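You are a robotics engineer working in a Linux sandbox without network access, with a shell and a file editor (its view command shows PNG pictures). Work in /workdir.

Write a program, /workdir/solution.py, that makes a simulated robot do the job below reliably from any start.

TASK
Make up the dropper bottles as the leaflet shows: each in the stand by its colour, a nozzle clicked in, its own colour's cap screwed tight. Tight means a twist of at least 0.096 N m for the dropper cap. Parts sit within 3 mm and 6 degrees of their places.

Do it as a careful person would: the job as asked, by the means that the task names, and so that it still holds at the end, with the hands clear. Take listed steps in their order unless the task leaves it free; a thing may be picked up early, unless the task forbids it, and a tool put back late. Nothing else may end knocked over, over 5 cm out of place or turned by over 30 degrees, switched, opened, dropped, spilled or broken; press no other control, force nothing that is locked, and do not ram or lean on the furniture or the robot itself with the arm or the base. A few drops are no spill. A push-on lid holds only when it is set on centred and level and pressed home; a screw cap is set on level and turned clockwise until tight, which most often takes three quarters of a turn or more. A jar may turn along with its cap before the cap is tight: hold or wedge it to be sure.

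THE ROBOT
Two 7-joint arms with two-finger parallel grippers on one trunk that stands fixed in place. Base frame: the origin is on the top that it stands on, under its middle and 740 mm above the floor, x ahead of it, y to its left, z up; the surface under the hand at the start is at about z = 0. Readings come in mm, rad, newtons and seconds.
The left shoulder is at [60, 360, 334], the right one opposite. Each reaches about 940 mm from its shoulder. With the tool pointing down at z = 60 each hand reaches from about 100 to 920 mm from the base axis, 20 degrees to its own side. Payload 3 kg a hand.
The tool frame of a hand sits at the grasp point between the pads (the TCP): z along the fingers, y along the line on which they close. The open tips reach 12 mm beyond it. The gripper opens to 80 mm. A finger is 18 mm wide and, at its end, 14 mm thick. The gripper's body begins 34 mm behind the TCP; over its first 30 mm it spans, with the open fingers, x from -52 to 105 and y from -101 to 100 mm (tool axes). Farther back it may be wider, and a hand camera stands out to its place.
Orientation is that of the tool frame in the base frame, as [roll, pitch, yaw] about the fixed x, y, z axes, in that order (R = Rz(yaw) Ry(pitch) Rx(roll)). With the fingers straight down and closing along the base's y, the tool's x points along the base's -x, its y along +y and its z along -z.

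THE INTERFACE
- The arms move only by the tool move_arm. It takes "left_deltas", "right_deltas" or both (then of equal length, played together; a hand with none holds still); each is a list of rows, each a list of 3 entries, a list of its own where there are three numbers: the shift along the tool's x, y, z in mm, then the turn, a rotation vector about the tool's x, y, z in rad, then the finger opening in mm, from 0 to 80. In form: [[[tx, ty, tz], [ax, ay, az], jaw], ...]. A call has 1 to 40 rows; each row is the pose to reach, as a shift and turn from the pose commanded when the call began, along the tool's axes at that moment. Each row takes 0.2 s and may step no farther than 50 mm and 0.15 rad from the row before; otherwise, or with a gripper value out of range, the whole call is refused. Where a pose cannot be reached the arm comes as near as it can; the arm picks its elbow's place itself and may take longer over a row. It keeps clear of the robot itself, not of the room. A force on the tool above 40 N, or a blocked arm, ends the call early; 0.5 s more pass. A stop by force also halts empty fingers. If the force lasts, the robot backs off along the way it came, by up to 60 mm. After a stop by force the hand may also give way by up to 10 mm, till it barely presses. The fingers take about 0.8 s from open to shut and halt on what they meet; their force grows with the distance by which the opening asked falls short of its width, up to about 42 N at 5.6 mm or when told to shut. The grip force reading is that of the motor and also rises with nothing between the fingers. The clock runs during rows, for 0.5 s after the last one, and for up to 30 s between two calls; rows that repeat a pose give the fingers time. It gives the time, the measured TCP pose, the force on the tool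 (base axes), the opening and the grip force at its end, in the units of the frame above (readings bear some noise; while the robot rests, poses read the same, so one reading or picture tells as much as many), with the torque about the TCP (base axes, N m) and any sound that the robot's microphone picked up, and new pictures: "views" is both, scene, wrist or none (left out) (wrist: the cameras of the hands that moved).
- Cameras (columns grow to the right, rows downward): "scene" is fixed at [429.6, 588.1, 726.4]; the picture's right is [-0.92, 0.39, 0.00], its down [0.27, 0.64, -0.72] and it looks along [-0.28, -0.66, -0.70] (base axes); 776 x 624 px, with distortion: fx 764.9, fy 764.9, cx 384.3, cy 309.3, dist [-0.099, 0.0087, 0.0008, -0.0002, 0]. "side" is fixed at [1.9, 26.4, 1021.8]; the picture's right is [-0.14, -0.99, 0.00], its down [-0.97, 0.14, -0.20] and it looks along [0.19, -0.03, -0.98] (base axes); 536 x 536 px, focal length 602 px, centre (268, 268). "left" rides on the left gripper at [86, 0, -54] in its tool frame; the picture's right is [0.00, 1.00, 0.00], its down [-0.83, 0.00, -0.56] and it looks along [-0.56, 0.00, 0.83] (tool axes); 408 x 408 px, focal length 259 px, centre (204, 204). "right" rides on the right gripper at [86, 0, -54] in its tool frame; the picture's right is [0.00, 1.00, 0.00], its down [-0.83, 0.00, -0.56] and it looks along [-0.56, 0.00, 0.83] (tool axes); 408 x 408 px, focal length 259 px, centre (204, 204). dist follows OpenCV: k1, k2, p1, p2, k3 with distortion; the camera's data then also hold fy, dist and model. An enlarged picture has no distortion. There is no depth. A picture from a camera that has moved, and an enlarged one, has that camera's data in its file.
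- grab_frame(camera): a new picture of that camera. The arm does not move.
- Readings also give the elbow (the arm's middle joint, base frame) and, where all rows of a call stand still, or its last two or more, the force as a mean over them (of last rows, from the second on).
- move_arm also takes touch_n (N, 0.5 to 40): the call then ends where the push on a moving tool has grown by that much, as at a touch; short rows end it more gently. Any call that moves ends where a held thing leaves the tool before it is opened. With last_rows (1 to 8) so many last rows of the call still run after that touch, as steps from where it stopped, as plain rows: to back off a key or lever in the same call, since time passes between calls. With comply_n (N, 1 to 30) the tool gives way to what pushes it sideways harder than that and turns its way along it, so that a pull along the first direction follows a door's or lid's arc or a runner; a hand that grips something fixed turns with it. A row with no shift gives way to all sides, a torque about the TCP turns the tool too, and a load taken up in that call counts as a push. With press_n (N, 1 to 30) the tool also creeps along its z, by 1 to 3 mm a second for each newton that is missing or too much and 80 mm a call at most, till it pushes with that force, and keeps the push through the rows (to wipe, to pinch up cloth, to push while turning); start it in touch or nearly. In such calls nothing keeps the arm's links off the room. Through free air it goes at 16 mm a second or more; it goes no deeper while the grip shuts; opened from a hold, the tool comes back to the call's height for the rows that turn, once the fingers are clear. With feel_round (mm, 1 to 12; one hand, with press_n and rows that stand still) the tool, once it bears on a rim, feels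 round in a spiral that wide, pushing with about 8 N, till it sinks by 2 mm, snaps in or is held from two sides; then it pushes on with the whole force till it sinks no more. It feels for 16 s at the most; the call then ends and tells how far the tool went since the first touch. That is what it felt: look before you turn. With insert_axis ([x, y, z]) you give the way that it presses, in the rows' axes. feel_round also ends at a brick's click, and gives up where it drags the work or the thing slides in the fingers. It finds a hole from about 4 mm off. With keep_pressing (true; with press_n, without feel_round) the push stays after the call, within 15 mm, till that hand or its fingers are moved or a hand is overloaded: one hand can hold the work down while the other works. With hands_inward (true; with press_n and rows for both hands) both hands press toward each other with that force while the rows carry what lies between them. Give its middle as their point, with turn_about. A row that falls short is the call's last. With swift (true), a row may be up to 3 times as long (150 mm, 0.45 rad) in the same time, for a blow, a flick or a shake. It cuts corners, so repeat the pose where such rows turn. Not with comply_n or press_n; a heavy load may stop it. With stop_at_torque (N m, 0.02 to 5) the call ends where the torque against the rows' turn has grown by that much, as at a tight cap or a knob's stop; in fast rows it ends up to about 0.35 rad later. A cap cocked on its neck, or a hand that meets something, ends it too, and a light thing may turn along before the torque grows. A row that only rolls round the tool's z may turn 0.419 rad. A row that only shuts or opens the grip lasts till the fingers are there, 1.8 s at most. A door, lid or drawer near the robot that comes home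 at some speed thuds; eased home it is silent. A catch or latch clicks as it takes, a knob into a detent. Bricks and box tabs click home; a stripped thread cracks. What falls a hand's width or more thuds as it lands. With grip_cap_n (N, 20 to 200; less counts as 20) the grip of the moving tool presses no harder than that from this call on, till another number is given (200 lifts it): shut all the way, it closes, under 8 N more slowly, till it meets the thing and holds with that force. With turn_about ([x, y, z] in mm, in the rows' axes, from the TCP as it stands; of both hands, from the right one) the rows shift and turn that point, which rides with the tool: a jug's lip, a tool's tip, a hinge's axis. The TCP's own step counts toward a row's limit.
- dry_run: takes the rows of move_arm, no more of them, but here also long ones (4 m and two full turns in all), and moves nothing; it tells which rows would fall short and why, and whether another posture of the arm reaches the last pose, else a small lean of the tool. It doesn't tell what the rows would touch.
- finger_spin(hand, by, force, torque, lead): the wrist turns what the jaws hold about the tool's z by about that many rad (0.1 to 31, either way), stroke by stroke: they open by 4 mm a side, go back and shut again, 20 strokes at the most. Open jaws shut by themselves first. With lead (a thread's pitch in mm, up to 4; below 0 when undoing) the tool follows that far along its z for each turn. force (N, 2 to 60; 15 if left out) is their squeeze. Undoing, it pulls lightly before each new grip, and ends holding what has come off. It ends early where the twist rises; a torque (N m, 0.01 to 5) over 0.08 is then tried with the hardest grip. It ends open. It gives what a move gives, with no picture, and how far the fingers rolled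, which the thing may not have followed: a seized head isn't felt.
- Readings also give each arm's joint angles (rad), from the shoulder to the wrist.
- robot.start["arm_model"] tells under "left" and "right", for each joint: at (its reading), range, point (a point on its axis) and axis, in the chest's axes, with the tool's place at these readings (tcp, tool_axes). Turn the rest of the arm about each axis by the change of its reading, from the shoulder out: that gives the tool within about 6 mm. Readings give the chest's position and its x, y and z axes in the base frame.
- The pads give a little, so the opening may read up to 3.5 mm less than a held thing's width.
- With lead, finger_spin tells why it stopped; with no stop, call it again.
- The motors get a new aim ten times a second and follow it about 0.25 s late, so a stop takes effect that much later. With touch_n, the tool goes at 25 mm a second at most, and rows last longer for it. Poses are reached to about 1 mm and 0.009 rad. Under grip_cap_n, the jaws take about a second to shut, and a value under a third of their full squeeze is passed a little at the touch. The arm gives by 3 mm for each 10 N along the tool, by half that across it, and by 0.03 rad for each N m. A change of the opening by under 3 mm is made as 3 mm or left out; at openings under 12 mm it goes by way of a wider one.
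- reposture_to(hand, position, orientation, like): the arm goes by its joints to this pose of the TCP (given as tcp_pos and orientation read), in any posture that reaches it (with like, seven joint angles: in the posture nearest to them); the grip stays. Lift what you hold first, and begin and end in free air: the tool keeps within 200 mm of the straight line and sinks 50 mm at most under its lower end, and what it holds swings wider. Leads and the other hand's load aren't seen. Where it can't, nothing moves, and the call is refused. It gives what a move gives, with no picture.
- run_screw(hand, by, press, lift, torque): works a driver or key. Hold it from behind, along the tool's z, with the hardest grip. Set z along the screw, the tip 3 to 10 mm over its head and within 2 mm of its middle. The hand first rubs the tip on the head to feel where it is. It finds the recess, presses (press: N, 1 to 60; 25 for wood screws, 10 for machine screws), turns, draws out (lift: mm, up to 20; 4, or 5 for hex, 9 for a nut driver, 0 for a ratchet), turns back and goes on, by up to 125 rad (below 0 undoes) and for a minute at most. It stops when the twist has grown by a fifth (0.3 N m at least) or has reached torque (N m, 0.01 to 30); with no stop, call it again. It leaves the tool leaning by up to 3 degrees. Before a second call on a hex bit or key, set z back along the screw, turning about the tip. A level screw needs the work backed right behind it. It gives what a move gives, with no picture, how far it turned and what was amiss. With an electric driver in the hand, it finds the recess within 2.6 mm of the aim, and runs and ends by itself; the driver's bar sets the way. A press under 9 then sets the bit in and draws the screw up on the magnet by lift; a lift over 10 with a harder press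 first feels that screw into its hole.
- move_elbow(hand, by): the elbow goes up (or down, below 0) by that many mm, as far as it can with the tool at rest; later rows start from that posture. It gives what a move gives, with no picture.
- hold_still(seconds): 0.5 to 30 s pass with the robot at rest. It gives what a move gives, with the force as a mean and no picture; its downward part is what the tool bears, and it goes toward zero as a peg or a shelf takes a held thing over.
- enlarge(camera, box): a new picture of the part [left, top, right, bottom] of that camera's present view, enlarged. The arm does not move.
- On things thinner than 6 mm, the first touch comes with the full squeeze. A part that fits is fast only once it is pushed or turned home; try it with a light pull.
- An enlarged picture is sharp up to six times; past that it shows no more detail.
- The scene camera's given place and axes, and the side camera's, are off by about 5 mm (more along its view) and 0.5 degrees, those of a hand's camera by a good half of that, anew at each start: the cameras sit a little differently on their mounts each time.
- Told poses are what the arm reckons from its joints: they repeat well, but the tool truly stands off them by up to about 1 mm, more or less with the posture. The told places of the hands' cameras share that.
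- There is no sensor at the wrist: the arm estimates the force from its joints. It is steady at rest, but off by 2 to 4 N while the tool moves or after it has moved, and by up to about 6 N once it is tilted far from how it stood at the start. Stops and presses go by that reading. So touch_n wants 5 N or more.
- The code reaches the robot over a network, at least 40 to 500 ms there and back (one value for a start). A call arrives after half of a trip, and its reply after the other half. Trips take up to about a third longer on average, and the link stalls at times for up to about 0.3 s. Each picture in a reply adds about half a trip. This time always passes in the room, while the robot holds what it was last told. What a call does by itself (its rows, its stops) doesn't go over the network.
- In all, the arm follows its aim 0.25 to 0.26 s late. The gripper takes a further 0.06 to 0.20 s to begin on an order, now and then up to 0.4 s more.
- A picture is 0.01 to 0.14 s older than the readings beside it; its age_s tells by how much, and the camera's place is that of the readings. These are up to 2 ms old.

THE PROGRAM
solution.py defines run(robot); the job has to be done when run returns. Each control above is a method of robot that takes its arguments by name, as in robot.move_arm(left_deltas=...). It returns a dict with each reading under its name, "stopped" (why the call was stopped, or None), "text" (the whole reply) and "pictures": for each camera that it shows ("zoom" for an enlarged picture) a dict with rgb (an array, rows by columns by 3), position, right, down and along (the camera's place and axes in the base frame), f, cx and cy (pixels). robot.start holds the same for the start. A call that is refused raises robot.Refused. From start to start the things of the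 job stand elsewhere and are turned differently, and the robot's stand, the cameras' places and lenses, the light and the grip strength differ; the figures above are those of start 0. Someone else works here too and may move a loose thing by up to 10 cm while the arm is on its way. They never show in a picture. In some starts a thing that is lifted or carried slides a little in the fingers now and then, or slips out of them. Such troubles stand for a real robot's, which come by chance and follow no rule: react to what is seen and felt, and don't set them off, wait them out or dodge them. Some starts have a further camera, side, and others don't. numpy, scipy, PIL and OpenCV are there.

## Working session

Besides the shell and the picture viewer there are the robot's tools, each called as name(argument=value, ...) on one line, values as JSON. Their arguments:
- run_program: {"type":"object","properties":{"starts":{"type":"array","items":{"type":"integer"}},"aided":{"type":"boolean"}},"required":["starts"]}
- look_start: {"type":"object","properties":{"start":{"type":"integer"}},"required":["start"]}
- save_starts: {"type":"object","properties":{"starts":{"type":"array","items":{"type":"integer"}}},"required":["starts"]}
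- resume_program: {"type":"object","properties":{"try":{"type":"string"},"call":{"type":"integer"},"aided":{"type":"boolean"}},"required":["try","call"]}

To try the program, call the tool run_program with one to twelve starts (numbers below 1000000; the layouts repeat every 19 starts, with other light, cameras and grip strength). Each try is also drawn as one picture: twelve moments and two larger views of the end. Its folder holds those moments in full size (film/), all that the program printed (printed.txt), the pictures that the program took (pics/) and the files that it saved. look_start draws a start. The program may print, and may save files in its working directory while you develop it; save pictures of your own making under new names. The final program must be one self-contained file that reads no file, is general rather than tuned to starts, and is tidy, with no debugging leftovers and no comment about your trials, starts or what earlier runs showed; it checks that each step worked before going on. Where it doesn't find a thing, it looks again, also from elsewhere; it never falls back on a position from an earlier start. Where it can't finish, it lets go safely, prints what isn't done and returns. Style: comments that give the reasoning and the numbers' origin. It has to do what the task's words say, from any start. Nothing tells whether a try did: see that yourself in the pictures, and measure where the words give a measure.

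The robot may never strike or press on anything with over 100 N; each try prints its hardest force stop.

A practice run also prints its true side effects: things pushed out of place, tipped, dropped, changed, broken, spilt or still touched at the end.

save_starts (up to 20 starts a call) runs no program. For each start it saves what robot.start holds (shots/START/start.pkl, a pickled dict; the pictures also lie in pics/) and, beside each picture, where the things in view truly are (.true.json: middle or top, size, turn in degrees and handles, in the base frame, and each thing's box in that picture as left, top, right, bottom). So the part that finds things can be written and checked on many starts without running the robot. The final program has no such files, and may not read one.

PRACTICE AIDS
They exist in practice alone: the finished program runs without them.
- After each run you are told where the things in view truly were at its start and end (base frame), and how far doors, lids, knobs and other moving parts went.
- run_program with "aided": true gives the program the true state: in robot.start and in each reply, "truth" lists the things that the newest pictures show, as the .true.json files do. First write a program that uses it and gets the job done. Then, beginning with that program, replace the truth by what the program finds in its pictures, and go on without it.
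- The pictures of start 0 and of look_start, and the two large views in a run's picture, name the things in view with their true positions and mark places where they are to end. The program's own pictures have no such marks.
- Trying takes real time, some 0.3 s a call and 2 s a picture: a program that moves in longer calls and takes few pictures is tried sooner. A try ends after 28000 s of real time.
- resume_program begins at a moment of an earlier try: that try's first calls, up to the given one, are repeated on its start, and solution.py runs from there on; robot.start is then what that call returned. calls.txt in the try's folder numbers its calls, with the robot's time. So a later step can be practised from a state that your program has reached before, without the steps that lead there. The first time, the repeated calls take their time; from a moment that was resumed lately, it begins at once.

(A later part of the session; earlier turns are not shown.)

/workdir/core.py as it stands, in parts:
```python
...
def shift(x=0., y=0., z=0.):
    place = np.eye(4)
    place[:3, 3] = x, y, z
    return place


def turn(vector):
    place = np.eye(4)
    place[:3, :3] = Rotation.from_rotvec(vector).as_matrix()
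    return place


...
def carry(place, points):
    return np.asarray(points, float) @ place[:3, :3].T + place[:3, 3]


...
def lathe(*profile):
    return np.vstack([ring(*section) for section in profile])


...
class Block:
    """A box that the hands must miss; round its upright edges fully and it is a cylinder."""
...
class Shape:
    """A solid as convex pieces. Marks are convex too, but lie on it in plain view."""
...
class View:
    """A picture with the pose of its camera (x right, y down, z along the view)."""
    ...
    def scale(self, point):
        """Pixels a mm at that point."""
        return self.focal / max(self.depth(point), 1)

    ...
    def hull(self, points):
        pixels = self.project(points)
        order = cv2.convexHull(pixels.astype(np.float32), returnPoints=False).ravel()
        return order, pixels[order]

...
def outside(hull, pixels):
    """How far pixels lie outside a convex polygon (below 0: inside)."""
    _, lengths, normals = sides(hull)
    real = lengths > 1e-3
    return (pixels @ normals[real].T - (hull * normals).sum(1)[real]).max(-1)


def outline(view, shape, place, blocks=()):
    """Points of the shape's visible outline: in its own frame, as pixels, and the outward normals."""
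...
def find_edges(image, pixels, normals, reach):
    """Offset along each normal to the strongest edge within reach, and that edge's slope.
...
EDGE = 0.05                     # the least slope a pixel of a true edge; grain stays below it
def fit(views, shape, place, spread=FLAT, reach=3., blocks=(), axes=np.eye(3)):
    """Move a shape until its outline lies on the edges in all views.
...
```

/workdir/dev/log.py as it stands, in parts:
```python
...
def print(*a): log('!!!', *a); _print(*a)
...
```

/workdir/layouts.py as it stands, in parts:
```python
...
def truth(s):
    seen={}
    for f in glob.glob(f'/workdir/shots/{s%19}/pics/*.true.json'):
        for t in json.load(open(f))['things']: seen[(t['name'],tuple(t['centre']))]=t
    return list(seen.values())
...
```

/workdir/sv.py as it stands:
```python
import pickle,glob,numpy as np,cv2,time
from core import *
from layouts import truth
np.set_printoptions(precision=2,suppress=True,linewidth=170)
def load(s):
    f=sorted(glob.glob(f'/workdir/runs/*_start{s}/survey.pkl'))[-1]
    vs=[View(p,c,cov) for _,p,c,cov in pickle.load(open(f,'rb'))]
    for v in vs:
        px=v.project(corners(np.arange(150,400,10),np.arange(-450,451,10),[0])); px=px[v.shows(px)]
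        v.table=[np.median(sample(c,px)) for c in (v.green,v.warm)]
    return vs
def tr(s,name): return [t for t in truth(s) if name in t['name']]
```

```bash
cd /workdir && cat dev/log.py t_mock.py t_probe.py mont.py; ls runs | tail -5; ls runs/018_start6 | head -50
```

```text
import pickle, re, time as _time, sys as _sys, traceback
np.set_printoptions(precision=2, suppress=True, linewidth=170)
LOGF = open('log.txt', 'w'); _T0 = _time.time(); _print = print
def log(*a): _print(*a, file=LOGF, flush=True)
def print(*a): log('!!!', *a); _print(*a)
def extra(reply):
    return [l for l in reply['text'].split('\n') if l and not l.startswith(('t:', 'left_', 'right_', 'chest', 'left joints', 'right joints', 'head pan'))]
_call = Arm.call
def call(self, control, **a):
    try: r = _call(self, control, **a)
    except Trouble as e: log('   X', self.name, control, e); raise
    h = self.name
    if control != 'hold_still' or extra(r):
        opt = {k: v for k, v in a.items() if not k.endswith('deltas') and k not in ('hand', 'position', 'orientation', 'like')}
        n = len(a.get(h + '_deltas', []))
        dq = np.abs(self.joints - a['like']).max() if 'like' in a else 0
        log(f"      {r['t']:.1f} {h[0]} {control} {n or ''} {opt or ''} p={r[h+'_tcp_pos']} F={r[h+'_contact_force']} Mz={r[h+'_moment'][2]} w={r[h+'_grip_width']}", f'DQ={dq:.2f}' if dq > .05 else '', extra(r) or "")
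    return r
Arm.call = call
NDRAW = [0]; FITS = []; INSIDE = [0]
def draw(tag, views, shape=None, place=None, blocks=()):
    ims = []
    for v in views:
        im = v.rgb[..., ::-1].copy()
        if shape is not None:
            for p in outline(v, shape, place, blocks)[1]: cv2.circle(im, (int(round(p[0])), int(round(p[1]))), 1, (0, 255, 0), -1)
        ims.append(im)
    NDRAW[0] += 1; cv2.imwrite(f'fit{NDRAW[0]:03d}_{tag}.jpg', np.hstack(ims)); return NDRAW[0]
_fit = fit
def fit(views, shape, place, spread=FLAT, reach=3., blocks=(), axes=np.eye(3)):
    r = _fit(views, shape, place, spread, reach, blocks, axes)
    if INSIDE[0] == 1: FITS.append((views, shape, place, spread, reach, blocks, axes, r))
    return r
def quiet(f):
    def g(*a, **k):
        old, INSIDE[0] = INSIDE[0], 2
        try: return f(*a, **k)
        finally: INSIDE[0] = old
    return g
identify = quiet(identify)
def slim(v): return (cv2.imencode('.png', v.rgb)[1], v.focal, v.centre, v.camera, v.covers, v.table)
def watch(name):
    f = getattr(Job, name)
    def g(self, *a, **k):
        old, INSIDE[0] = INSIDE[0], 1; FITS.clear()
        try: return f(self, *a, **k)
        finally:
            INSIDE[0] = old
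            if FITS:
                views, shape, start, spread, reach, blocks, axes, (place, match) = max(FITS, key=lambda x: x[-1][1])
                kind = {id(s): n for n, s in [*SHAPES.items(), ('neck', NECK)]}[id(shape)]
                n = draw(f'{name[8:12]}_{kind}', views[-1:], shape, place, blocks); start = FITS[0][2]
                d = (carry(place, shape.middle) - carry(start, shape.middle)) @ axes; w = rotation_of(place @ inverse(start)) @ axes
                log(f'   {name} {kind} #{n} match={match:.2f} fits={len(FITS)} d={d} w={w} at={place[:3, 3]}')
                pickle.dump((name, kind, [slim(v) for v in views], start, spread, reach, [(b.place, b.half, b.rounding) for b in blocks if isinstance(b, Block)], axes, place, match), open(f'fit{n:03d}.pkl', 'wb'))
                FITS.clear()
    setattr(Job, name, g)
for _n in ('measure_fixtures', 'measure_resting', 'measure_held', 'measure_seat', 'look_at_seat'): watch(_n)
def trace(name, show):
    f = getattr(Job, name)
    def g(self, *a, **k):
        log(f"{name.upper()} t={self.arms[0].readings['t']:.0f} real={_time.time() - _T0:.0f}", show(self, *a)); r = f(self, *a, **k)
        if name in ('press', 'lower'): log('   ->', r)
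        return r
    setattr(Job, name, g)
trace('take', lambda s, p, w: f'{p} at {p.middle} axis {p.axis} leans={p.leans} {w.arm.name} {w.grasp.use} open={w.grasp.opening:.0f} cost={w.cost:.1f}')
for _n in ('hand_over', 'put_in', 'screw'): trace(_n, lambda s, a, c, *r: f'{a.name} {c}')
for _n in ('put_down', 'press', 'lower'): trace(_n, lambda s, a, *r: a.name)
for _n in ('survey', 'clear', 'resume'): trace(_n, lambda s, *r: r)
_read = Table.read; NREAD = [0]
def read(self, views):
    NREAD[0] += 1; pickle.dump(([slim(v) for v in views], self.stage, self.dots), open(f'survey{NREAD[0]}.pkl', 'wb'))
    quiet(_read)(self, views)
    log('   table', self.dots, self.stand.place[:2, 3], [f'{p} {p.middle.round()} {"L" * p.leans}' for p in self.parts], 'missing', self.missing())
Table.read = read
_run = run
def run(robot):
    pickle.dump(dict(robot.start, pictures=None), open('readings.pkl', 'wb'))
    try: _run(robot)
    except Exception: log(traceback.format_exc()); raise
    log('END', _time.time() - _T0)
from sv import *
import sys,core,traceback
class Fake:
    class Refused(Exception): pass
    def __init__(s,n):
        R=pickle.load(open(sorted(glob.glob(f'/workdir/runs/*_start{n}/readings.pkl'))[-1],'rb')); s.start=dict(R,pictures=None)
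def setq(a,q):
    T=a.chain.forward(q[None])[0][0]; R=a.readings; n=a.name
    R[n+'_joint angles']=q.tolist(); R[n+'_tcp_pos']=T[:3,3].tolist(); R[n+'_orientation']=Rotation.from_matrix(T[:3,:3]).as_euler('xyz').tolist()
LOG=[]
def follow(a,poses,**k):
    for p in poses[::3]+[poses[-1]] if isinstance(poses,list) else list(poses[::3])+[poses[-1]]:
        q,ok=a.chain.solve([p],a.joints)
        if not ok[0]: LOG.append('SHORT')
        setq(a,q[0])
Arm.follow=follow; Arm.repose=lambda a,q:(LOG.append('>'),setq(a,q)); Arm.rest=lambda a:None; Arm.settle=lambda a,g,**k:a.move(g)
def grip(a,o,f=200): a.jaw=o; a.readings[a.name+'_grip_width']=o
Arm.grip=grip; Arm.look=lambda *a:None
Job.close=lambda s,a,p,w:a.grip(w or 15); Job.measure_fixtures=lambda *a:None
def mr(s,p,v,r=8):
    if r>8 and abs(p.axis[2])<.9: p.place=p.laid_flat().place
Job.measure_resting=mr
Job.measure_held=lambda s,h,v:h.held.place; Job.measure_seat=lambda s,a,k,c:s.table.seat(k,c); Job.look_at_seat=lambda s,a,k,c,seat,*r:seat
Job.lower=lambda s,a,g:(a.move(g),0)[1]; Job.press=lambda s,a:True
def screw(s,a,c,seat): LOG.append(f'roll{sum(free_roll(a,s.table.blocks(c)+s.idle(a))):.1f}')
Job.screw=screw
_take=Job.take
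def take(s,p,w): LOG.append(f'\n   {p}{p.middle[:2].round()} {w.arm.name[0]}:{w.grasp.use}/{w.grasp.width:.0f}/{w.cost:.1f}'); _take(s,p,w)
Job.take=take
_pd=Job.put_down
def pd(s,a): _pd(s,a); LOG.append(f'PUT{s.table.parts[-1].middle[:2].round()}')
Job.put_down=pd
_m=core.meeting
def m(g,t,n,b):
    r=_m(g,t,n,b); LOG.append(f'meet{g.chain.forward(r[0][None])[0][0][:3,3].round()}'); return r
core.meeting=m
def sim(n,T):
    J=Job(Fake(n)); J.table=T; LOG.clear(); t0=time.time()
    for a in J.arms: setq(a,a.home)
    J.survey=lambda:None
    try: J.work(); J.clear(); res='ok'
    except Trouble as e: res=f'TROUBLE {e}'
    return res,time.time()-t0
if __name__=='__main__':
    for n in map(int,sys.argv[2:]):
        res,t=sim(n,pickle.load(open(f'v/world{n}.pkl','rb')))
        text=' '.join(LOG).replace('> ','>')
        print('==',n,res,round(t),text if sys.argv[1]=='v' else ''.join('\n'+l for l in text.split('\n') if 'PUT' in l or 'SHORT' in l or (res!='ok' and text.endswith(l))))
from sv import *
import re
R=pickle.load(open('runs/019_start1/readings.pkl','rb')); A={n:Arm(None,n,R) for n in ('left','right')}
for n,what,poses,q,oq,text in sorted(pickle.load(open('runs/019_start1/probe.pkl','rb')),key=lambda x:x[1]):
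    a=A[n]; o=A['left' if n=='right' else 'right']
    m=re.search(r'\(row (\d+): ([^;]*); short by ([\d.]+)',text)
    if not m: print(what,'free'); continue
    k=int(m[1])-2
    if k<1 or 'body' not in m[2]: continue
    p=between(poses[k],poses[k-1],float(m[3])/5.4)
    for t in list(poses[:k])+[p]: q=a.chain.solve([t],q)[0][0]
    B=o.blocks(oq); sets={'base':B[:1],'shoulder':B[1:2],'links':B[2:],'plate':ROBOT[3:]} if what=='base' else {'pole':ROBOT[:1],'foot':ROBOT[1:2],'bracket':ROBOT[2:3]}
    hp=placed([p],HAND_POINTS); fp=placed([p],finger_points([30])[0]); balls,rad=a.chain.balls(q[None]); res=[]
    for nm,b in sets.items():
        for part,sl in (('body',np.abs(HAND_POINTS[:,0])<=32),('back',HAND_POINTS[:,0]<-32),('cam',HAND_POINTS[:,0]>40)): res.append((clearance(hp[:,sl],b,enough=99.)[0],nm,part))
        res.append((clearance(fp,b,enough=99.)[0],nm,'fing'))
        res.append((clearance(balls[:,:3],b,rad[:3],99.)[0],nm,'wrist')); res.append((clearance(balls[:,3:],b,rad[3:],99.)[0],nm,'fore'))
    print(what,n[0],f'z={p[2,3]:.0f}',' '.join(f'{b}/{c}:{d:.0f}' for d,b,c in sorted(res)[:3]))
import sys,cv2,numpy as np,os
out,cols,size=sys.argv[1],int(sys.argv[2]),int(sys.argv[3]); ims=[]
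for f in sys.argv[4:]:
    im=cv2.imread(f); h,w=im.shape[:2]
    parts=[im[:,k:k+h] for k in range(0,w,h)] if w%h==0 else [im]
    for p in parts:
        p=cv2.resize(p,(size,size*p.shape[0]//p.shape[1]),interpolation=cv2.INTER_AREA); c=np.zeros((size,size,3),np.uint8); c[:p.shape[0]]=p[:size]
        cv2.putText(c,os.path.basename(f)[:-4].replace('fit',''),(3,13),0,.45,(0,255,255),1); ims.append(c)
while len(ims)%cols: ims.append(ims[0]*0)
cv2.imwrite(out,np.vstack([np.hstack(ims[i:i+cols]) for i in range(0,len(ims),cols)]))
017_start1
017_start6
018_start1
018_start6
019_start1
calls.txt
film
film.png
fit001.pkl
fit001_rest_bottle.jpg
fit002.pkl
fit002_rest_bottle.jpg
fit003.pkl
fit003_rest_bottle.jpg
fit004.pkl
fit004_held_bottle.jpg
fit005.pkl
fit005_rest_bottle.jpg
fit006.pkl
fit006_rest_bottle.jpg
fit007.pkl
fit007_rest_bottle.jpg
fit008.pkl
fit008_rest_bottle.jpg
fit009.pkl
fit009_held_bottle.jpg
fit010.pkl
fit010_rest_bottle.jpg
fit011.pkl
fit011_rest_bottle.jpg
fit012.pkl
fit012_rest_bottle.jpg
fit013.pkl
fit013_rest_bottle.jpg
fit014.pkl
fit014_held_bottle.jpg
fit015.pkl
fit015_rest_bottle.jpg
fit016.pkl
fit016_rest_bottle.jpg
fit017.pkl
fit017_rest_bottle.jpg
fit018.pkl
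fit018_rest_bottle.jpg
fit019.pkl
fit019_held_bottle.jpg
fit020.pkl
fit020_rest_bottle.jpg
fit021.pkl
fit021_rest_bottle.jpg
fit022.pkl
fit022_rest_bottle.jpg
fit023.pkl
fit023_rest_bottle.jpg
fit024.pkl
```

```bash
cd /workdir && cat sv.py; head -70 runs/018_start6/log.txt | cut -c1-260; python mont.py v/m.png 4 400 runs/018_start6/fit00[1-8]*.jpg
```

```text
import pickle,glob,numpy as np,cv2,time
from core import *
from layouts import truth
np.set_printoptions(precision=2,suppress=True,linewidth=170)
def load(s):
    f=sorted(glob.glob(f'/workdir/runs/*_start{s}/survey.pkl'))[-1]
    vs=[View(p,c,cov) for _,p,c,cov in pickle.load(open(f,'rb'))]
    for v in vs:
        px=v.project(corners(np.arange(150,400,10),np.arange(-450,451,10),[0])); px=px[v.shows(px)]
        v.table=[np.median(sample(c,px)) for c in (v.green,v.warm)]
    return vs
def tr(s,name): return [t for t in truth(s) if name in t['name']]
CLEAR t=0 real=0 ()
      1.7 l move_arm 4  p=[587.2, 171.8, 400.1] F=[-0.6, -0.2, 0.4] Mz=-0.02 w=80.1  
      4.5 l reposture_to   p=[340.9, 399.7, 499.7] F=[0.6, -1.0, -0.2] Mz=-0.02 w=80.1  
      5.9 r move_arm 3  p=[579.5, -302.5, 399.9] F=[0.6, -0.6, 0.5] Mz=-0.04 w=80.1  
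      7.8 r reposture_to   p=[339.7, -400.5, 500.2] F=[0.7, -0.1, 0.6] Mz=-0.06 w=80.1  
SURVEY t=8 real=3 ()
      9.9 l reposture_to   p=[349.5, 360.0, 399.6] F=[-2.0, 0.8, 2.7] Mz=0.18 w=80.1  
      11.5 l move_arm 1 {'grip_cap_n': 200} p=[349.5, 359.9, 399.5] F=[-2.2, -0.2, 2.8] Mz=0.2 w=16.5  
      14.8 l move_arm 1 {'grip_cap_n': 200} p=[349.5, 359.9, 399.5] F=[-2.3, -0.2, 2.7] Mz=0.21 w=79.6  
      18.1 l move_arm 1 {'grip_cap_n': 200} p=[349.5, 359.9, 399.5] F=[-2.2, -0.2, 2.7] Mz=0.19 w=79.6  
      26.0 l reposture_to   p=[349.7, 80.0, 400.0] F=[1.0, -0.9, 2.8] Mz=0.02 w=79.6  
      27.1 l move_arm 1 {'grip_cap_n': 200} p=[349.8, 80.1, 399.9] F=[0.9, -1.5, 2.0] Mz=-0.06 w=79.6  
      35.0 l reposture_to   p=[339.3, 400.2, 500.0] F=[1.1, -2.0, 0.9] Mz=-0.1 w=79.6  
      36.3 r reposture_to   p=[350.4, -359.6, 399.3] F=[0.3, -1.6, 1.4] Mz=-0.16 w=80.1  
      37.9 r move_arm 1 {'grip_cap_n': 200} p=[350.4, -359.8, 399.5] F=[0.2, -1.9, 1.4] Mz=-0.15 w=16.0  
      41.3 r move_arm 1 {'grip_cap_n': 200} p=[350.4, -359.8, 399.5] F=[0.2, -1.8, 1.5] Mz=-0.16 w=79.7  
      44.7 r move_arm 1 {'grip_cap_n': 200} p=[350.4, -359.8, 399.5] F=[0.2, -1.8, 1.5] Mz=-0.16 w=79.7  
      52.8 r reposture_to   p=[350.0, -79.4, 400.0] F=[-0.1, -2.1, -1.2] Mz=-0.14 w=79.7  
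      53.8 r move_arm 1 {'grip_cap_n': 200} p=[350.0, -79.8, 400.1] F=[-0.1, -2.1, -1.2] Mz=-0.13 w=79.7  
      61.7 r reposture_to   p=[339.4, -400.5, 500.2] F=[1.2, -0.9, 0.1] Mz=-0.14 w=79.7  
   table ('red', 'yellow', 'blue') [256.82  11.23] ['red cap [ 487. -328.   13.] ', 'nozzle [416.  11.   6.] ', 'blue cap [ 376. -305.   13.] ', 'blue bottle [287. 207.  39.] ', 'nozzle [ 475. -267.    6.] ', 'nozzle [ 454. -127.    6.] ', 'red bottle [ 90. 15
TAKE t=62 real=48 red bottle at [ 89.59 155.89  39.29] axis [-0. -0.  1.] leans=False right fit open=46 cost=0.3
      76.0 r reposture_to   p=[89.8, 155.8, 140.1] F=[-0.3, -0.5, 0.4] Mz=-0.01 w=79.7 DQ=0.07 
      77.5 r move_arm 1 {'grip_cap_n': 200} p=[89.6, 155.7, 140.2] F=[-0.2, -0.9, 0.3] Mz=0.01 w=45.7  
      79.8 r move_arm 1 {'touch_n': 10.0} p=[89.6, 155.7, 140.2] F=[-0.2, -0.9, 0.3] Mz=0.01 w=45.7  
   measure_resting bottle #1 match=0.54 fits=1 d=[ 0.78 -0.89 -0.23] w=[-0.    0.    0.01] at=[ 90.25 155.01   0.21]
      84.3 r move_arm 3 {'touch_n': 10.0} p=[90.5, 155.5, 95.3] F=[-1.5, -0.5, 3.0] Mz=-0.22 w=45.7  
      86.6 r move_arm 1  p=[90.2, 155.5, 95.3] F=[0.7, -2.4, 0.7] Mz=-0.19 w=45.7  
      88.9 r move_arm 1  p=[91.2, 155.3, 95.1] F=[-0.8, -3.0, 0.3] Mz=-0.15 w=45.7  
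      91.2 r move_arm 1  p=[90.0, 154.7, 95.3] F=[0.2, -1.3, 0.6] Mz=-0.11 w=45.7  
   measure_resting bottle #2 match=0.57 fits=1 d=[-0.88  0.54 -0.6 ] w=[0.   0.   0.01] at=[ 89.19 155.56  -0.39]
      95.1 r move_arm 2 {'touch_n': 10.0} p=[89.8, 156.1, 65.7] F=[-1.4, -1.5, 0.9] Mz=0.09 w=45.7  
      97.4 r move_arm 1  p=[89.8, 155.2, 66.0] F=[-0.1, 0.1, 1.1] Mz=0.03 w=45.7  
   measure_resting bottle #3 match=0.59 fits=1 d=[-0.38 -0.11 -0.36] w=[-0.  0.  0.] at=[ 88.74 155.45  -0.74]
      100.3 r move_arm 1 {'touch_n': 10.0} p=[88.9, 155.5, 59.3] F=[1.0, -2.6, -0.3] Mz=0.04 w=45.7  
      102.8 r move_arm 1 {'touch_n': 10.0} p=[89.9, 155.3, 48.5] F=[-2.0, -1.2, 0.0] Mz=0.04 w=45.7  
      105.1 r move_arm 1  p=[89.8, 155.1, 49.6] F=[-0.1, -1.5, 2.3] Mz=-0.04 w=45.7  
      107.5 r move_arm 1  p=[88.4, 155.4, 49.7] F=[-0.6, -3.1, -0.5] Mz=-0.05 w=45.7  
      109.9 r move_arm 1  p=[89.4, 155.9, 48.6] F=[-0.4, -1.9, 0.5] Mz=-0.12 w=45.7  
      112.4 r move_arm 1  p=[89.3, 155.7, 49.5] F=[-1.1, -2.0, 1.7] Mz=-0.09 w=45.7  
      114.0 r move_arm 1 {'grip_cap_n': 25.0} p=[89.2, 155.5, 49.3] F=[0.7, -1.5, 1.1] Mz=-0.07 w=32.8  
      116.7 r move_arm 3  p=[89.6, 155.3, 89.6] F=[-2.1, -1.1, -1.9] Mz=-0.1 w=32.6  
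PUT_IN t=118 real=75 right red
      122.9 r move_arm 20  p=[235.9, 94.7, 111.3] F=[-1.2, -0.6, 0.4] Mz=-0.17 w=32.6  
      126.3 r move_arm 13  p=[318.8, 30.9, 123.6] F=[-1.3, 1.2, -0.6] Mz=-0.01 w=32.6  
   measure_held bottle #4 match=0.00 fits=28 d=[0. 0. 0.] w=[-0.  0. -0.] at=[318.58  31.25  73.5 ]
!!! the red bottle is not to be seen in the right hand; looking again
CLEAR t=128 real=84 ()
PUT_DOWN t=128 real=84 right
      133.5 r move_arm 20  p=[346.0, 130.8, 130.8] F=[-0.8, -1.5, -2.0] Mz=-0.04 w=32.6  
      138.5 r move_arm 20  p=[350.1, 227.9, 122.3] F=[-2.1, -2.3, -0.1] Mz=0.01 w=32.6  
      143.3 r move_arm 20  p=[341.5, 306.3, 105.5] F=[0.0, -2.6, -0.4] Mz=-0.03 w=32.6  
      148.1 r move_arm 20  p=[340.7, 359.9, 90.8] F=[-1.6, -2.6, 0.9] Mz=-0.01 w=32.6  
LOWER t=148 real=103 right
      151.3 r move_arm 11 {'touch_n': 8} p=[339.7, 360.4, 49.4] F=[-1.5, -1.4, 2.2] Mz=-0.12 w=32.6  
   -> -0.7578982198700004
      153.8 r move_arm 1 {'grip_cap_n': 200} p=[339.6, 360.0, 46.8] F=[-2.1, -0.1, 0.0] Mz=-0.22 w=42.7  
      157.3 r move_arm 7  p=[340.4, 359.2, 137.2] F=[-0.8, -0.7, 0.3] Mz=0.0 w=42.7  
   measure_resting bottle #5 match=0.48 fits=1 d=[ 0.87  0.08 -0.03] w=[-0.   -0.   -0.01] at=[340.54 359.98   0.13]
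      163.0 r reposture_to   p=[339.8, -400.2, 499.8] F=[-0.4, -0.2, 0.5] Mz=-0.03 w=42.7  
SURVEY t=163 real=112 ()
      164.3 l reposture_to   p=[350.1, 359.7, 399.7] F=[-0.6, 0.5, 2.6] Mz=-0.06 w=79.6  
      165.3 l move_arm 1 {'grip_cap_n': 200} p=[350.0, 359.8, 399.7] F=[-0.6, 0.6, 2.4] Mz=0.04 w=79.6  
      173.5 l reposture_to   p=[350.2, 79.6, 399.6] F=[-0.6, 1.1, 2.8] Mz=0.07 w=79.6  
      174.5 l move_arm 1 {'grip_cap_n': 200} p=[350.3, 79.9, 399.7] F=[-0.6, 1.0, 2.8] Mz=0.07 w=79.6  
      182.3 l reposture_to   p=[339.7, 400.6, 500.0] F=[1.9, -0.9, -1.1] Mz=-0.12 w=79.6  
      183.8 r reposture_to   p=[350.0, -359.8, 400.3] F=[-1.2, -1.5, -0.4] Mz=-0.1 w=42.7  
      185.2 r move_arm 1 {'grip_cap_n': 200} p=[349.9, -359.9, 400.2] F=[0.1, -1.7, 2.0] Mz=-0.12 w=79.7  
      193.1 r reposture_to   p=[350.1, -79.7, 399.8] F=[0.5, -1.2, -0.1] Mz=-0.23 w=79.7  
      194.2 r move_arm 1 {'grip_cap_n': 200} p=[350.2, -80.0, 399.8] F=[0.5, -1.2, -0.1] Mz=-0.25 w=79.7  
```

View /workdir/v/m.png

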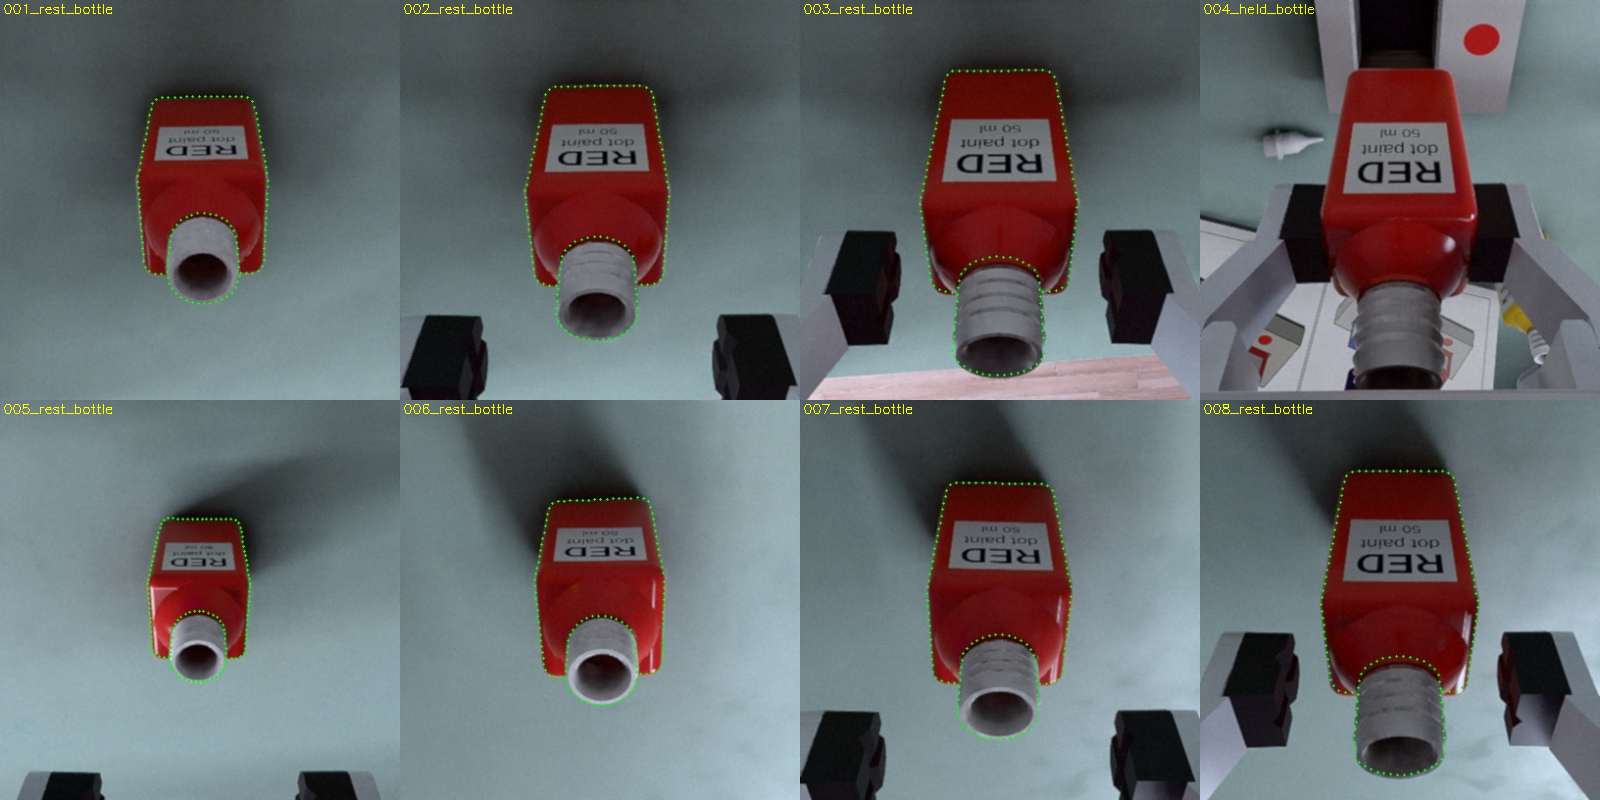

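```bash
cd /workdir && cat > fl.py <<'EOF'
from sv import *
def unslim(s):
    png,f,c,cam,cov,tab=s
    v=View(dict(rgb=cv2.imdecode(png,1),f=f,cx=c[0]+.5,cy=c[1]+.5),cam,(),tab); v.covers=cov; return v
def getfit(f):
    name,kind,vs,start,spread,reach,blocks,axes,place,match=pickle.load(open(f,'rb'))
    return dict(name=name,kind=kind,views=[unslim(v) for v in vs],start=start,spread=spread,reach=reach,blocks=[Block(*b) for b in blocks],axes=axes,place=place,match=match,f=f)
def drawfit(v,shape,place,blocks=(),zoom=1):
    im=cv2.resize(v.rgb[...,::-1],None,fx=zoom,fy=zoom,interpolation=cv2.INTER_CUBIC)
    for p in outline(v,shape,place,blocks)[1]: cv2.circle(im,(int(round((p[0]+.5)*zoom-.5)),int(round((p[1]+.5)*zoom-.5))),1,(0,255,0),-1)
    return im
EOF
cat > t_bottle.py <<'EOF'
from fl import *
from scipy.optimize import least_squares
F=[getfit(f) for f in sorted(glob.glob('runs/018_start6/fit*.pkl'))+sorted(glob.glob('runs/018_start1/fit*.pkl'))]
F=[f for f in F if f['kind']=='bottle' and f['name']=='measure_resting' and len(f['views'])==3]
print(len(F),[f['f'][5:] for f in F])
F=F[:2]+F[-4:]
names='half corner top ctop foot cone nr nlow nhigh'.split()
def mk(p):
    h,c,t,ct,ft,cr,nr,nl,nh=p
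    return Shape([lathe((max(c-ft,.2),0,h-ft),(c,ft,h),(c,t-ct,h),(max(c-ct,.2),t,h-ct)),lathe((cr,t),(nr,nl))],[lathe((nr,nl),(nr,nh))])
p=np.array([16.8,4,54.5,1.5,1.5,16,8.5,64.5,77.7])
places=[f['place'].copy() for f in F]
for it in range(8):
    S=mk(p); rows=[];rhs=[]
    for n,f in enumerate(F):
        places[n],m=fit(f['views'],S,places[n],(30,30,0.3,.005,.005,1),2)
        if it in(0,7): print(round(m,2),places[n][:3,3],end=' ')
    data=[]
    for n,f in enumerate(F):
        for v in f['views']:
            pts,px,nm=outline(v,S,places[n]); sc=v.scale(carry(places[n],S.middle))
            off,sl=find_edges(v.channels,px,nm,(1.6 if it<3 else .8)*sc)
            ok=sl>EDGE; data.append((n,v,(px+off[:,None]*nm)[ok],sc,pts[ok]))
    def res(x):
        S=mk(x[:9]); out=[]
        for n,v,e,sc,pts in data:
            d=x[9+4*n:13+4*n]; P=shift(*d[:3])@places[n]@turn(Z*d[3]/20)
            D=np.array([outside(v.hull(carry(P,q))[1],e) for q in S.pieces+S.marks])
            neck=(pts[:,2]>=p[7]-.01)&(np.hypot(*pts[:,:2].T)<p[6]+.1)
            out.append(np.where(neck,D[2],D[:2].min(0))/sc)
        return np.concatenate(out+[x[11::4]*3,(x[:9]-p)*.3])
    r=least_squares(res,np.r_[p,np.zeros(4*len(F))],loss='cauchy',f_scale=.2,max_nfev=6,diff_step=None)
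    p=r.x[:9]; print('\n',dict(zip(names,p.round(2).tolist())),np.median(abs(r.fun)))
S=mk(p)
cv2.imwrite('v/m.png',np.vstack([np.hstack([cv2.resize(drawfit(v,S,fit(f['views'],S,places[n],(30,30,0.3,.005,.005,1),2)[0],zoom=2),(600,600)) for v in f['views']]) for n,f in list(enumerate(F))[1::3]]))
EOF
python t_bottle.py
```

```text
11 ['018_start6/fit003.pkl', '018_start6/fit008.pkl', '018_start6/fit013.pkl', '018_start6/fit018.pkl', '018_start6/fit023.pkl', '018_start6/fit028.pkl', '018_start6/fit033.pkl', '018_start6/fit038.pkl', '018_start6/fit043.pkl', '018_start6/fit048.pkl', '018_start6/fit053.pkl']
0.58 [ 88.7  155.47  -0.77] 0.62 [340.61 361.82  -1.28] 0.68 [340.09 360.18  -1.  ] 0.61 [340.16 361.14  -0.84] 0.56 [340.17 360.64  -0.77] 0.63 [339.9  360.87  -0.98] 
 {'half': 16.25, 'corner': 3.12, 'top': 57.4, 'ctop': 2.51, 'foot': 3.69, 'cone': 15.66, 'nr': 8.56, 'nlow': 66.33, 'nhigh': 78.71} 0.15616522380420855

 {'half': 16.23, 'corner': 3.15, 'top': 57.51, 'ctop': 2.49, 'foot': 3.99, 'cone': 15.89, 'nr': 8.57, 'nlow': 66.47, 'nhigh': 78.64} 0.1450880944049249

 {'half': 16.2, 'corner': 3.07, 'top': 57.54, 'ctop': 2.4, 'foot': 4.21, 'cone': 15.47, 'nr': 8.53, 'nlow': 66.51, 'nhigh': 78.67} 0.14567403685466018

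 {'half': 16.21, 'corner': 3.14, 'top': 57.54, 'ctop': 2.4, 'foot': 4.21, 'cone': 15.7, 'nr': 8.55, 'nlow': 66.5, 'nhigh': 78.66} 0.13679562038770854

 {'half': 16.21, 'corner': 3.12, 'top': 57.48, 'ctop': 2.37, 'foot': 4.18, 'cone': 15.92, 'nr': 8.55, 'nlow': 66.43, 'nhigh': 78.68} 0.134820778234148

 {'half': 16.2, 'corner': 3.08, 'top': 57.42, 'ctop': 2.27, 'foot': 4.22, 'cone': 15.75, 'nr': 8.55, 'nlow': 66.42, 'nhigh': 78.7} 0.1372083211881261

 {'half': 16.23, 'corner': 3.13, 'top': 57.42, 'ctop': 2.38, 'foot': 4.16, 'cone': 15.82, 'nr': 8.57, 'nlow': 66.34, 'nhigh': 78.67} 0.13451421208440603
0.8 [ 90.49 155.13  -0.76] 0.82 [340.51 359.86  -0.88] 0.83 [339.94 358.43  -1.14] 0.82 [339.92 359.12  -0.81] 0.81 [339.85 358.92  -0.69] 0.83 [339.58 359.07  -1.12] 
 {'half': 16.23, 'corner': 3.14, 'top': 57.44, 'ctop': 2.43, 'foot': 4.16, 'cone': 15.7, 'nr': 8.58, 'nlow': 66.3, 'nhigh': 78.67} 0.13596096867570956
```

View /workdir/v/m.png

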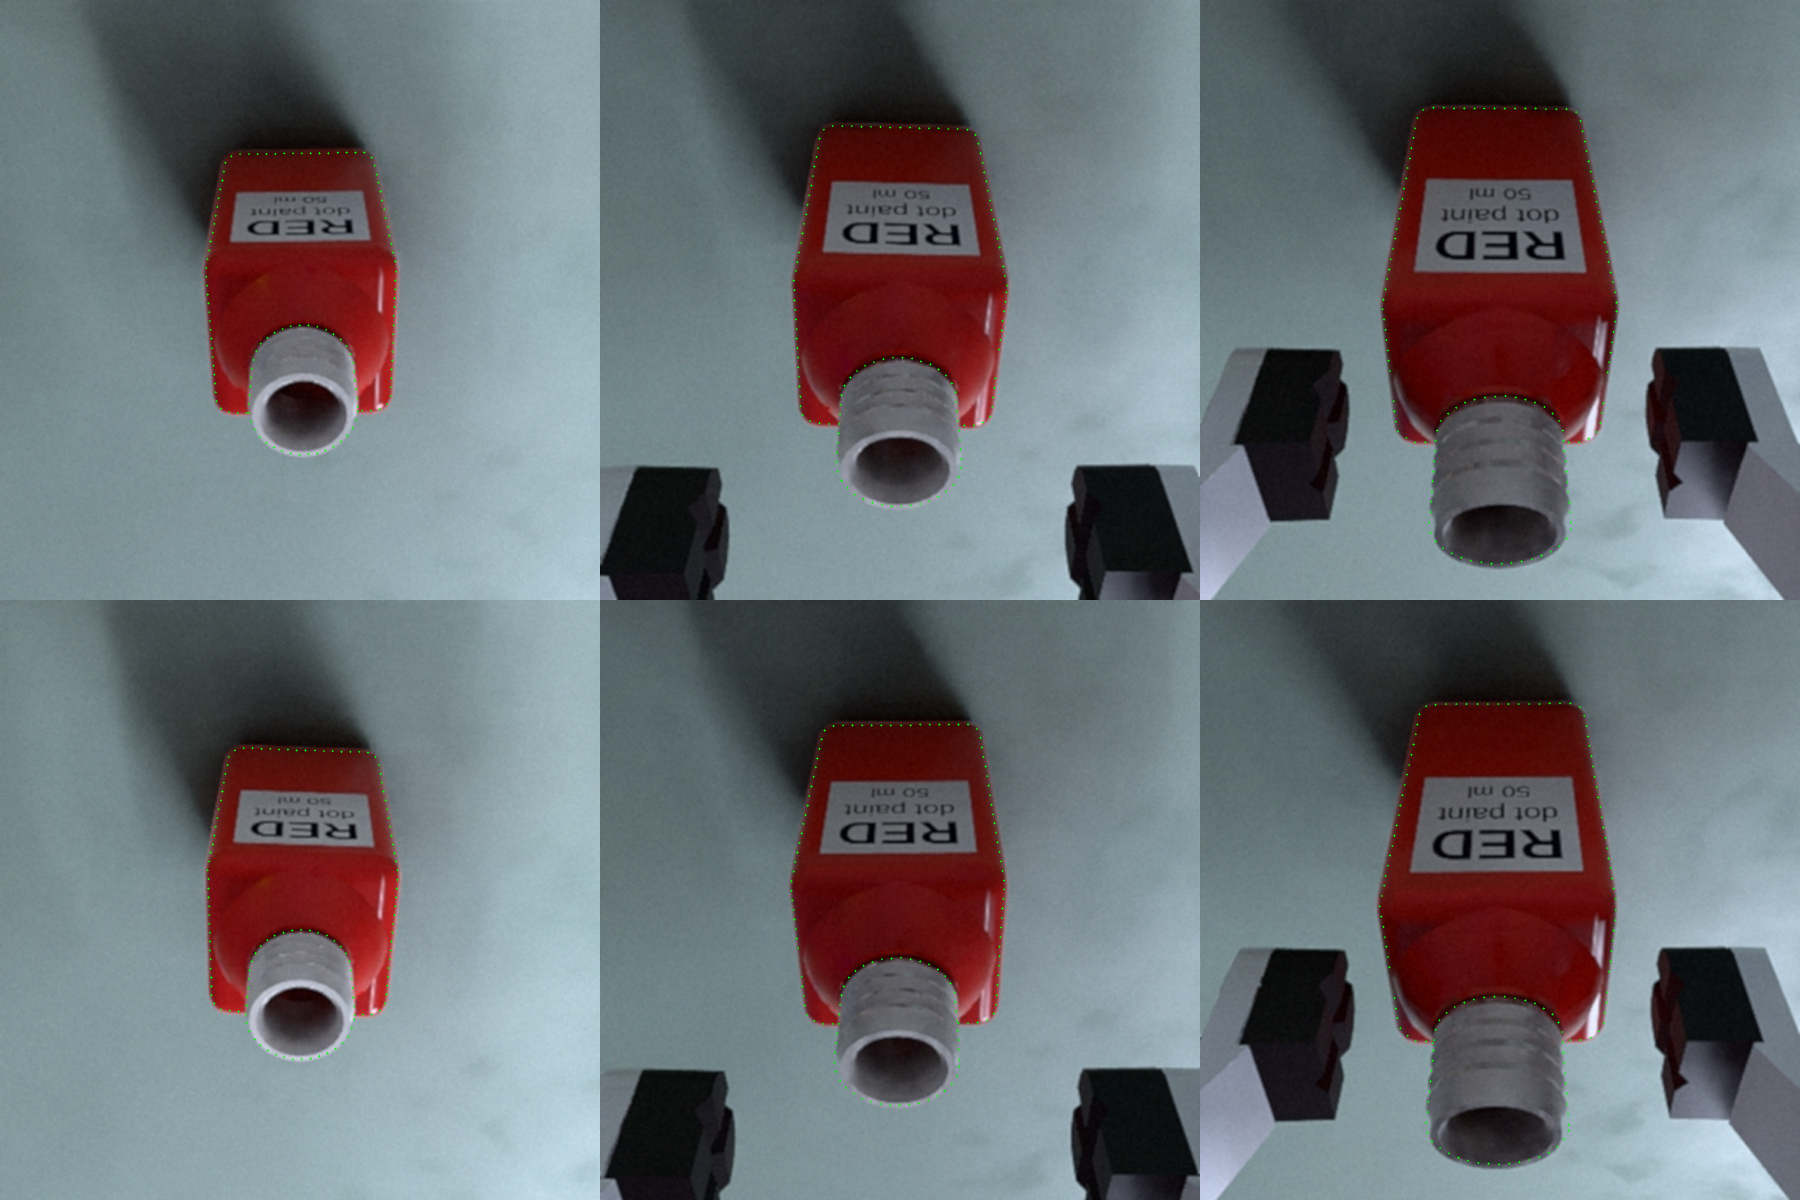

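```bash
cd /workdir && python -c "
from sv import *
for t in truth(6): print({k:v for k,v in t.items() if k not in ('box',)})
" | cut -c1-300
```

```text
{'name': 'bottle stand', 'centre': [257.0, 11.0, 13.0], 'size': [210.0, 86.0, 26.0], 'yaw': -154.0, 'tilt': 0, 'foot_top_z': [0.0, 26.0]}
{'name': 'paint bottle', 'centre': [90.0, 156.0, 39.0], 'size': [34.0, 34.0, 78.0], 'yaw': -97.0, 'tilt': 0, 'foot_top_z': [0.0, 78.0]}
{'name': 'paint bottle', 'centre': [446.0, 189.0, 39.0], 'size': [34.0, 34.0, 78.0], 'yaw': -82.0, 'tilt': 0, 'foot_top_z': [0.0, 78.0]}
{'name': 'paint bottle', 'centre': [287.0, 207.0, 39.0], 'size': [34.0, 34.0, 78.0], 'yaw': 149.0, 'tilt': 0, 'foot_top_z': [0.0, 78.0]}
{'name': 'dropper nozzle', 'centre': [417.0, 10.0, 6.0], 'size': [17.0, 17.0, 33.0], 'yaw': 158.0, 'tilt': 105, 'foot_top_z': [-8.0, 20.0]}
{'name': 'dropper cap', 'centre': [488.0, -328.0, 13.0], 'size': [26.0, 26.0, 43.0], 'yaw': 4.0, 'tilt': 90, 'foot_top_z': [0.0, 26.0]}
{'name': 'dropper nozzle', 'centre': [456.0, -127.0, 6.0], 'size': [17.0, 17.0, 33.0], 'yaw': -50.0, 'tilt': 105, 'foot_top_z': [-8.0, 20.0]}
{'name': 'dropper cap', 'centre': [206.0, -234.0, 13.0], 'size': [26.0, 26.0, 43.0], 'yaw': 48.0, 'tilt': 90, 'foot_top_z': [0.0, 26.0]}
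{'name': 'dropper nozzle', 'centre': [476.0, -268.0, 6.0], 'size': [17.0, 17.0, 33.0], 'yaw': -62.0, 'tilt': 104, 'foot_top_z': [-7.0, 20.0]}
{'name': 'dropper cap', 'centre': [378.0, -305.0, 13.0], 'size': [26.0, 26.0, 43.0], 'yaw': -96.0, 'tilt': 90, 'foot_top_z': [0.0, 26.0]}
{'name': 'dropper leaflet', 'centre': [609.0, 6.0, 133.0], 'size': [420.0, 193.0, 265.0], 'yaw': -88.0, 'tilt': 0, 'foot_top_z': [0.0, 265.0]}
{'name': 'paint pot', 'centre': [630.0, -470.0, 44.0], 'size': [68.0, 68.0, 88.0], 'yaw': -93.0, 'tilt': 0, 'foot_top_z': [0.0, 88.0]}
{'name': 'box lid', 'centre': [595.0, 460.0, 147.0], 'size': [320.0, 220.0, 24.0], 'yaw': -90.0, 'tilt': 0, 'foot_top_z': [136.0, 159.0]}
{'name': 'storage box', 'centre': [595.0, 460.0, 76.0], 'size': [311.0, 211.0, 152.0], 'yaw': -90.0, 'tilt': 0, 'foot_top_z': [0.0, 152.0]}
{'name': 'paint pot', 'centre': [580.0, -560.0, 44.0], 'size': [68.0, 68.0, 88.0], 'yaw': -66.0, 'tilt': 0, 'foot_top_z': [0.0, 88.0]}
{'name': 'nozzle holder', 'centre': [330.0, -175.0, 8.0], 'size': [50.0, 135.0, 16.0], 'yaw': -90.0, 'tilt': 0, 'foot_top_z': [0.0, 16.0]}
```

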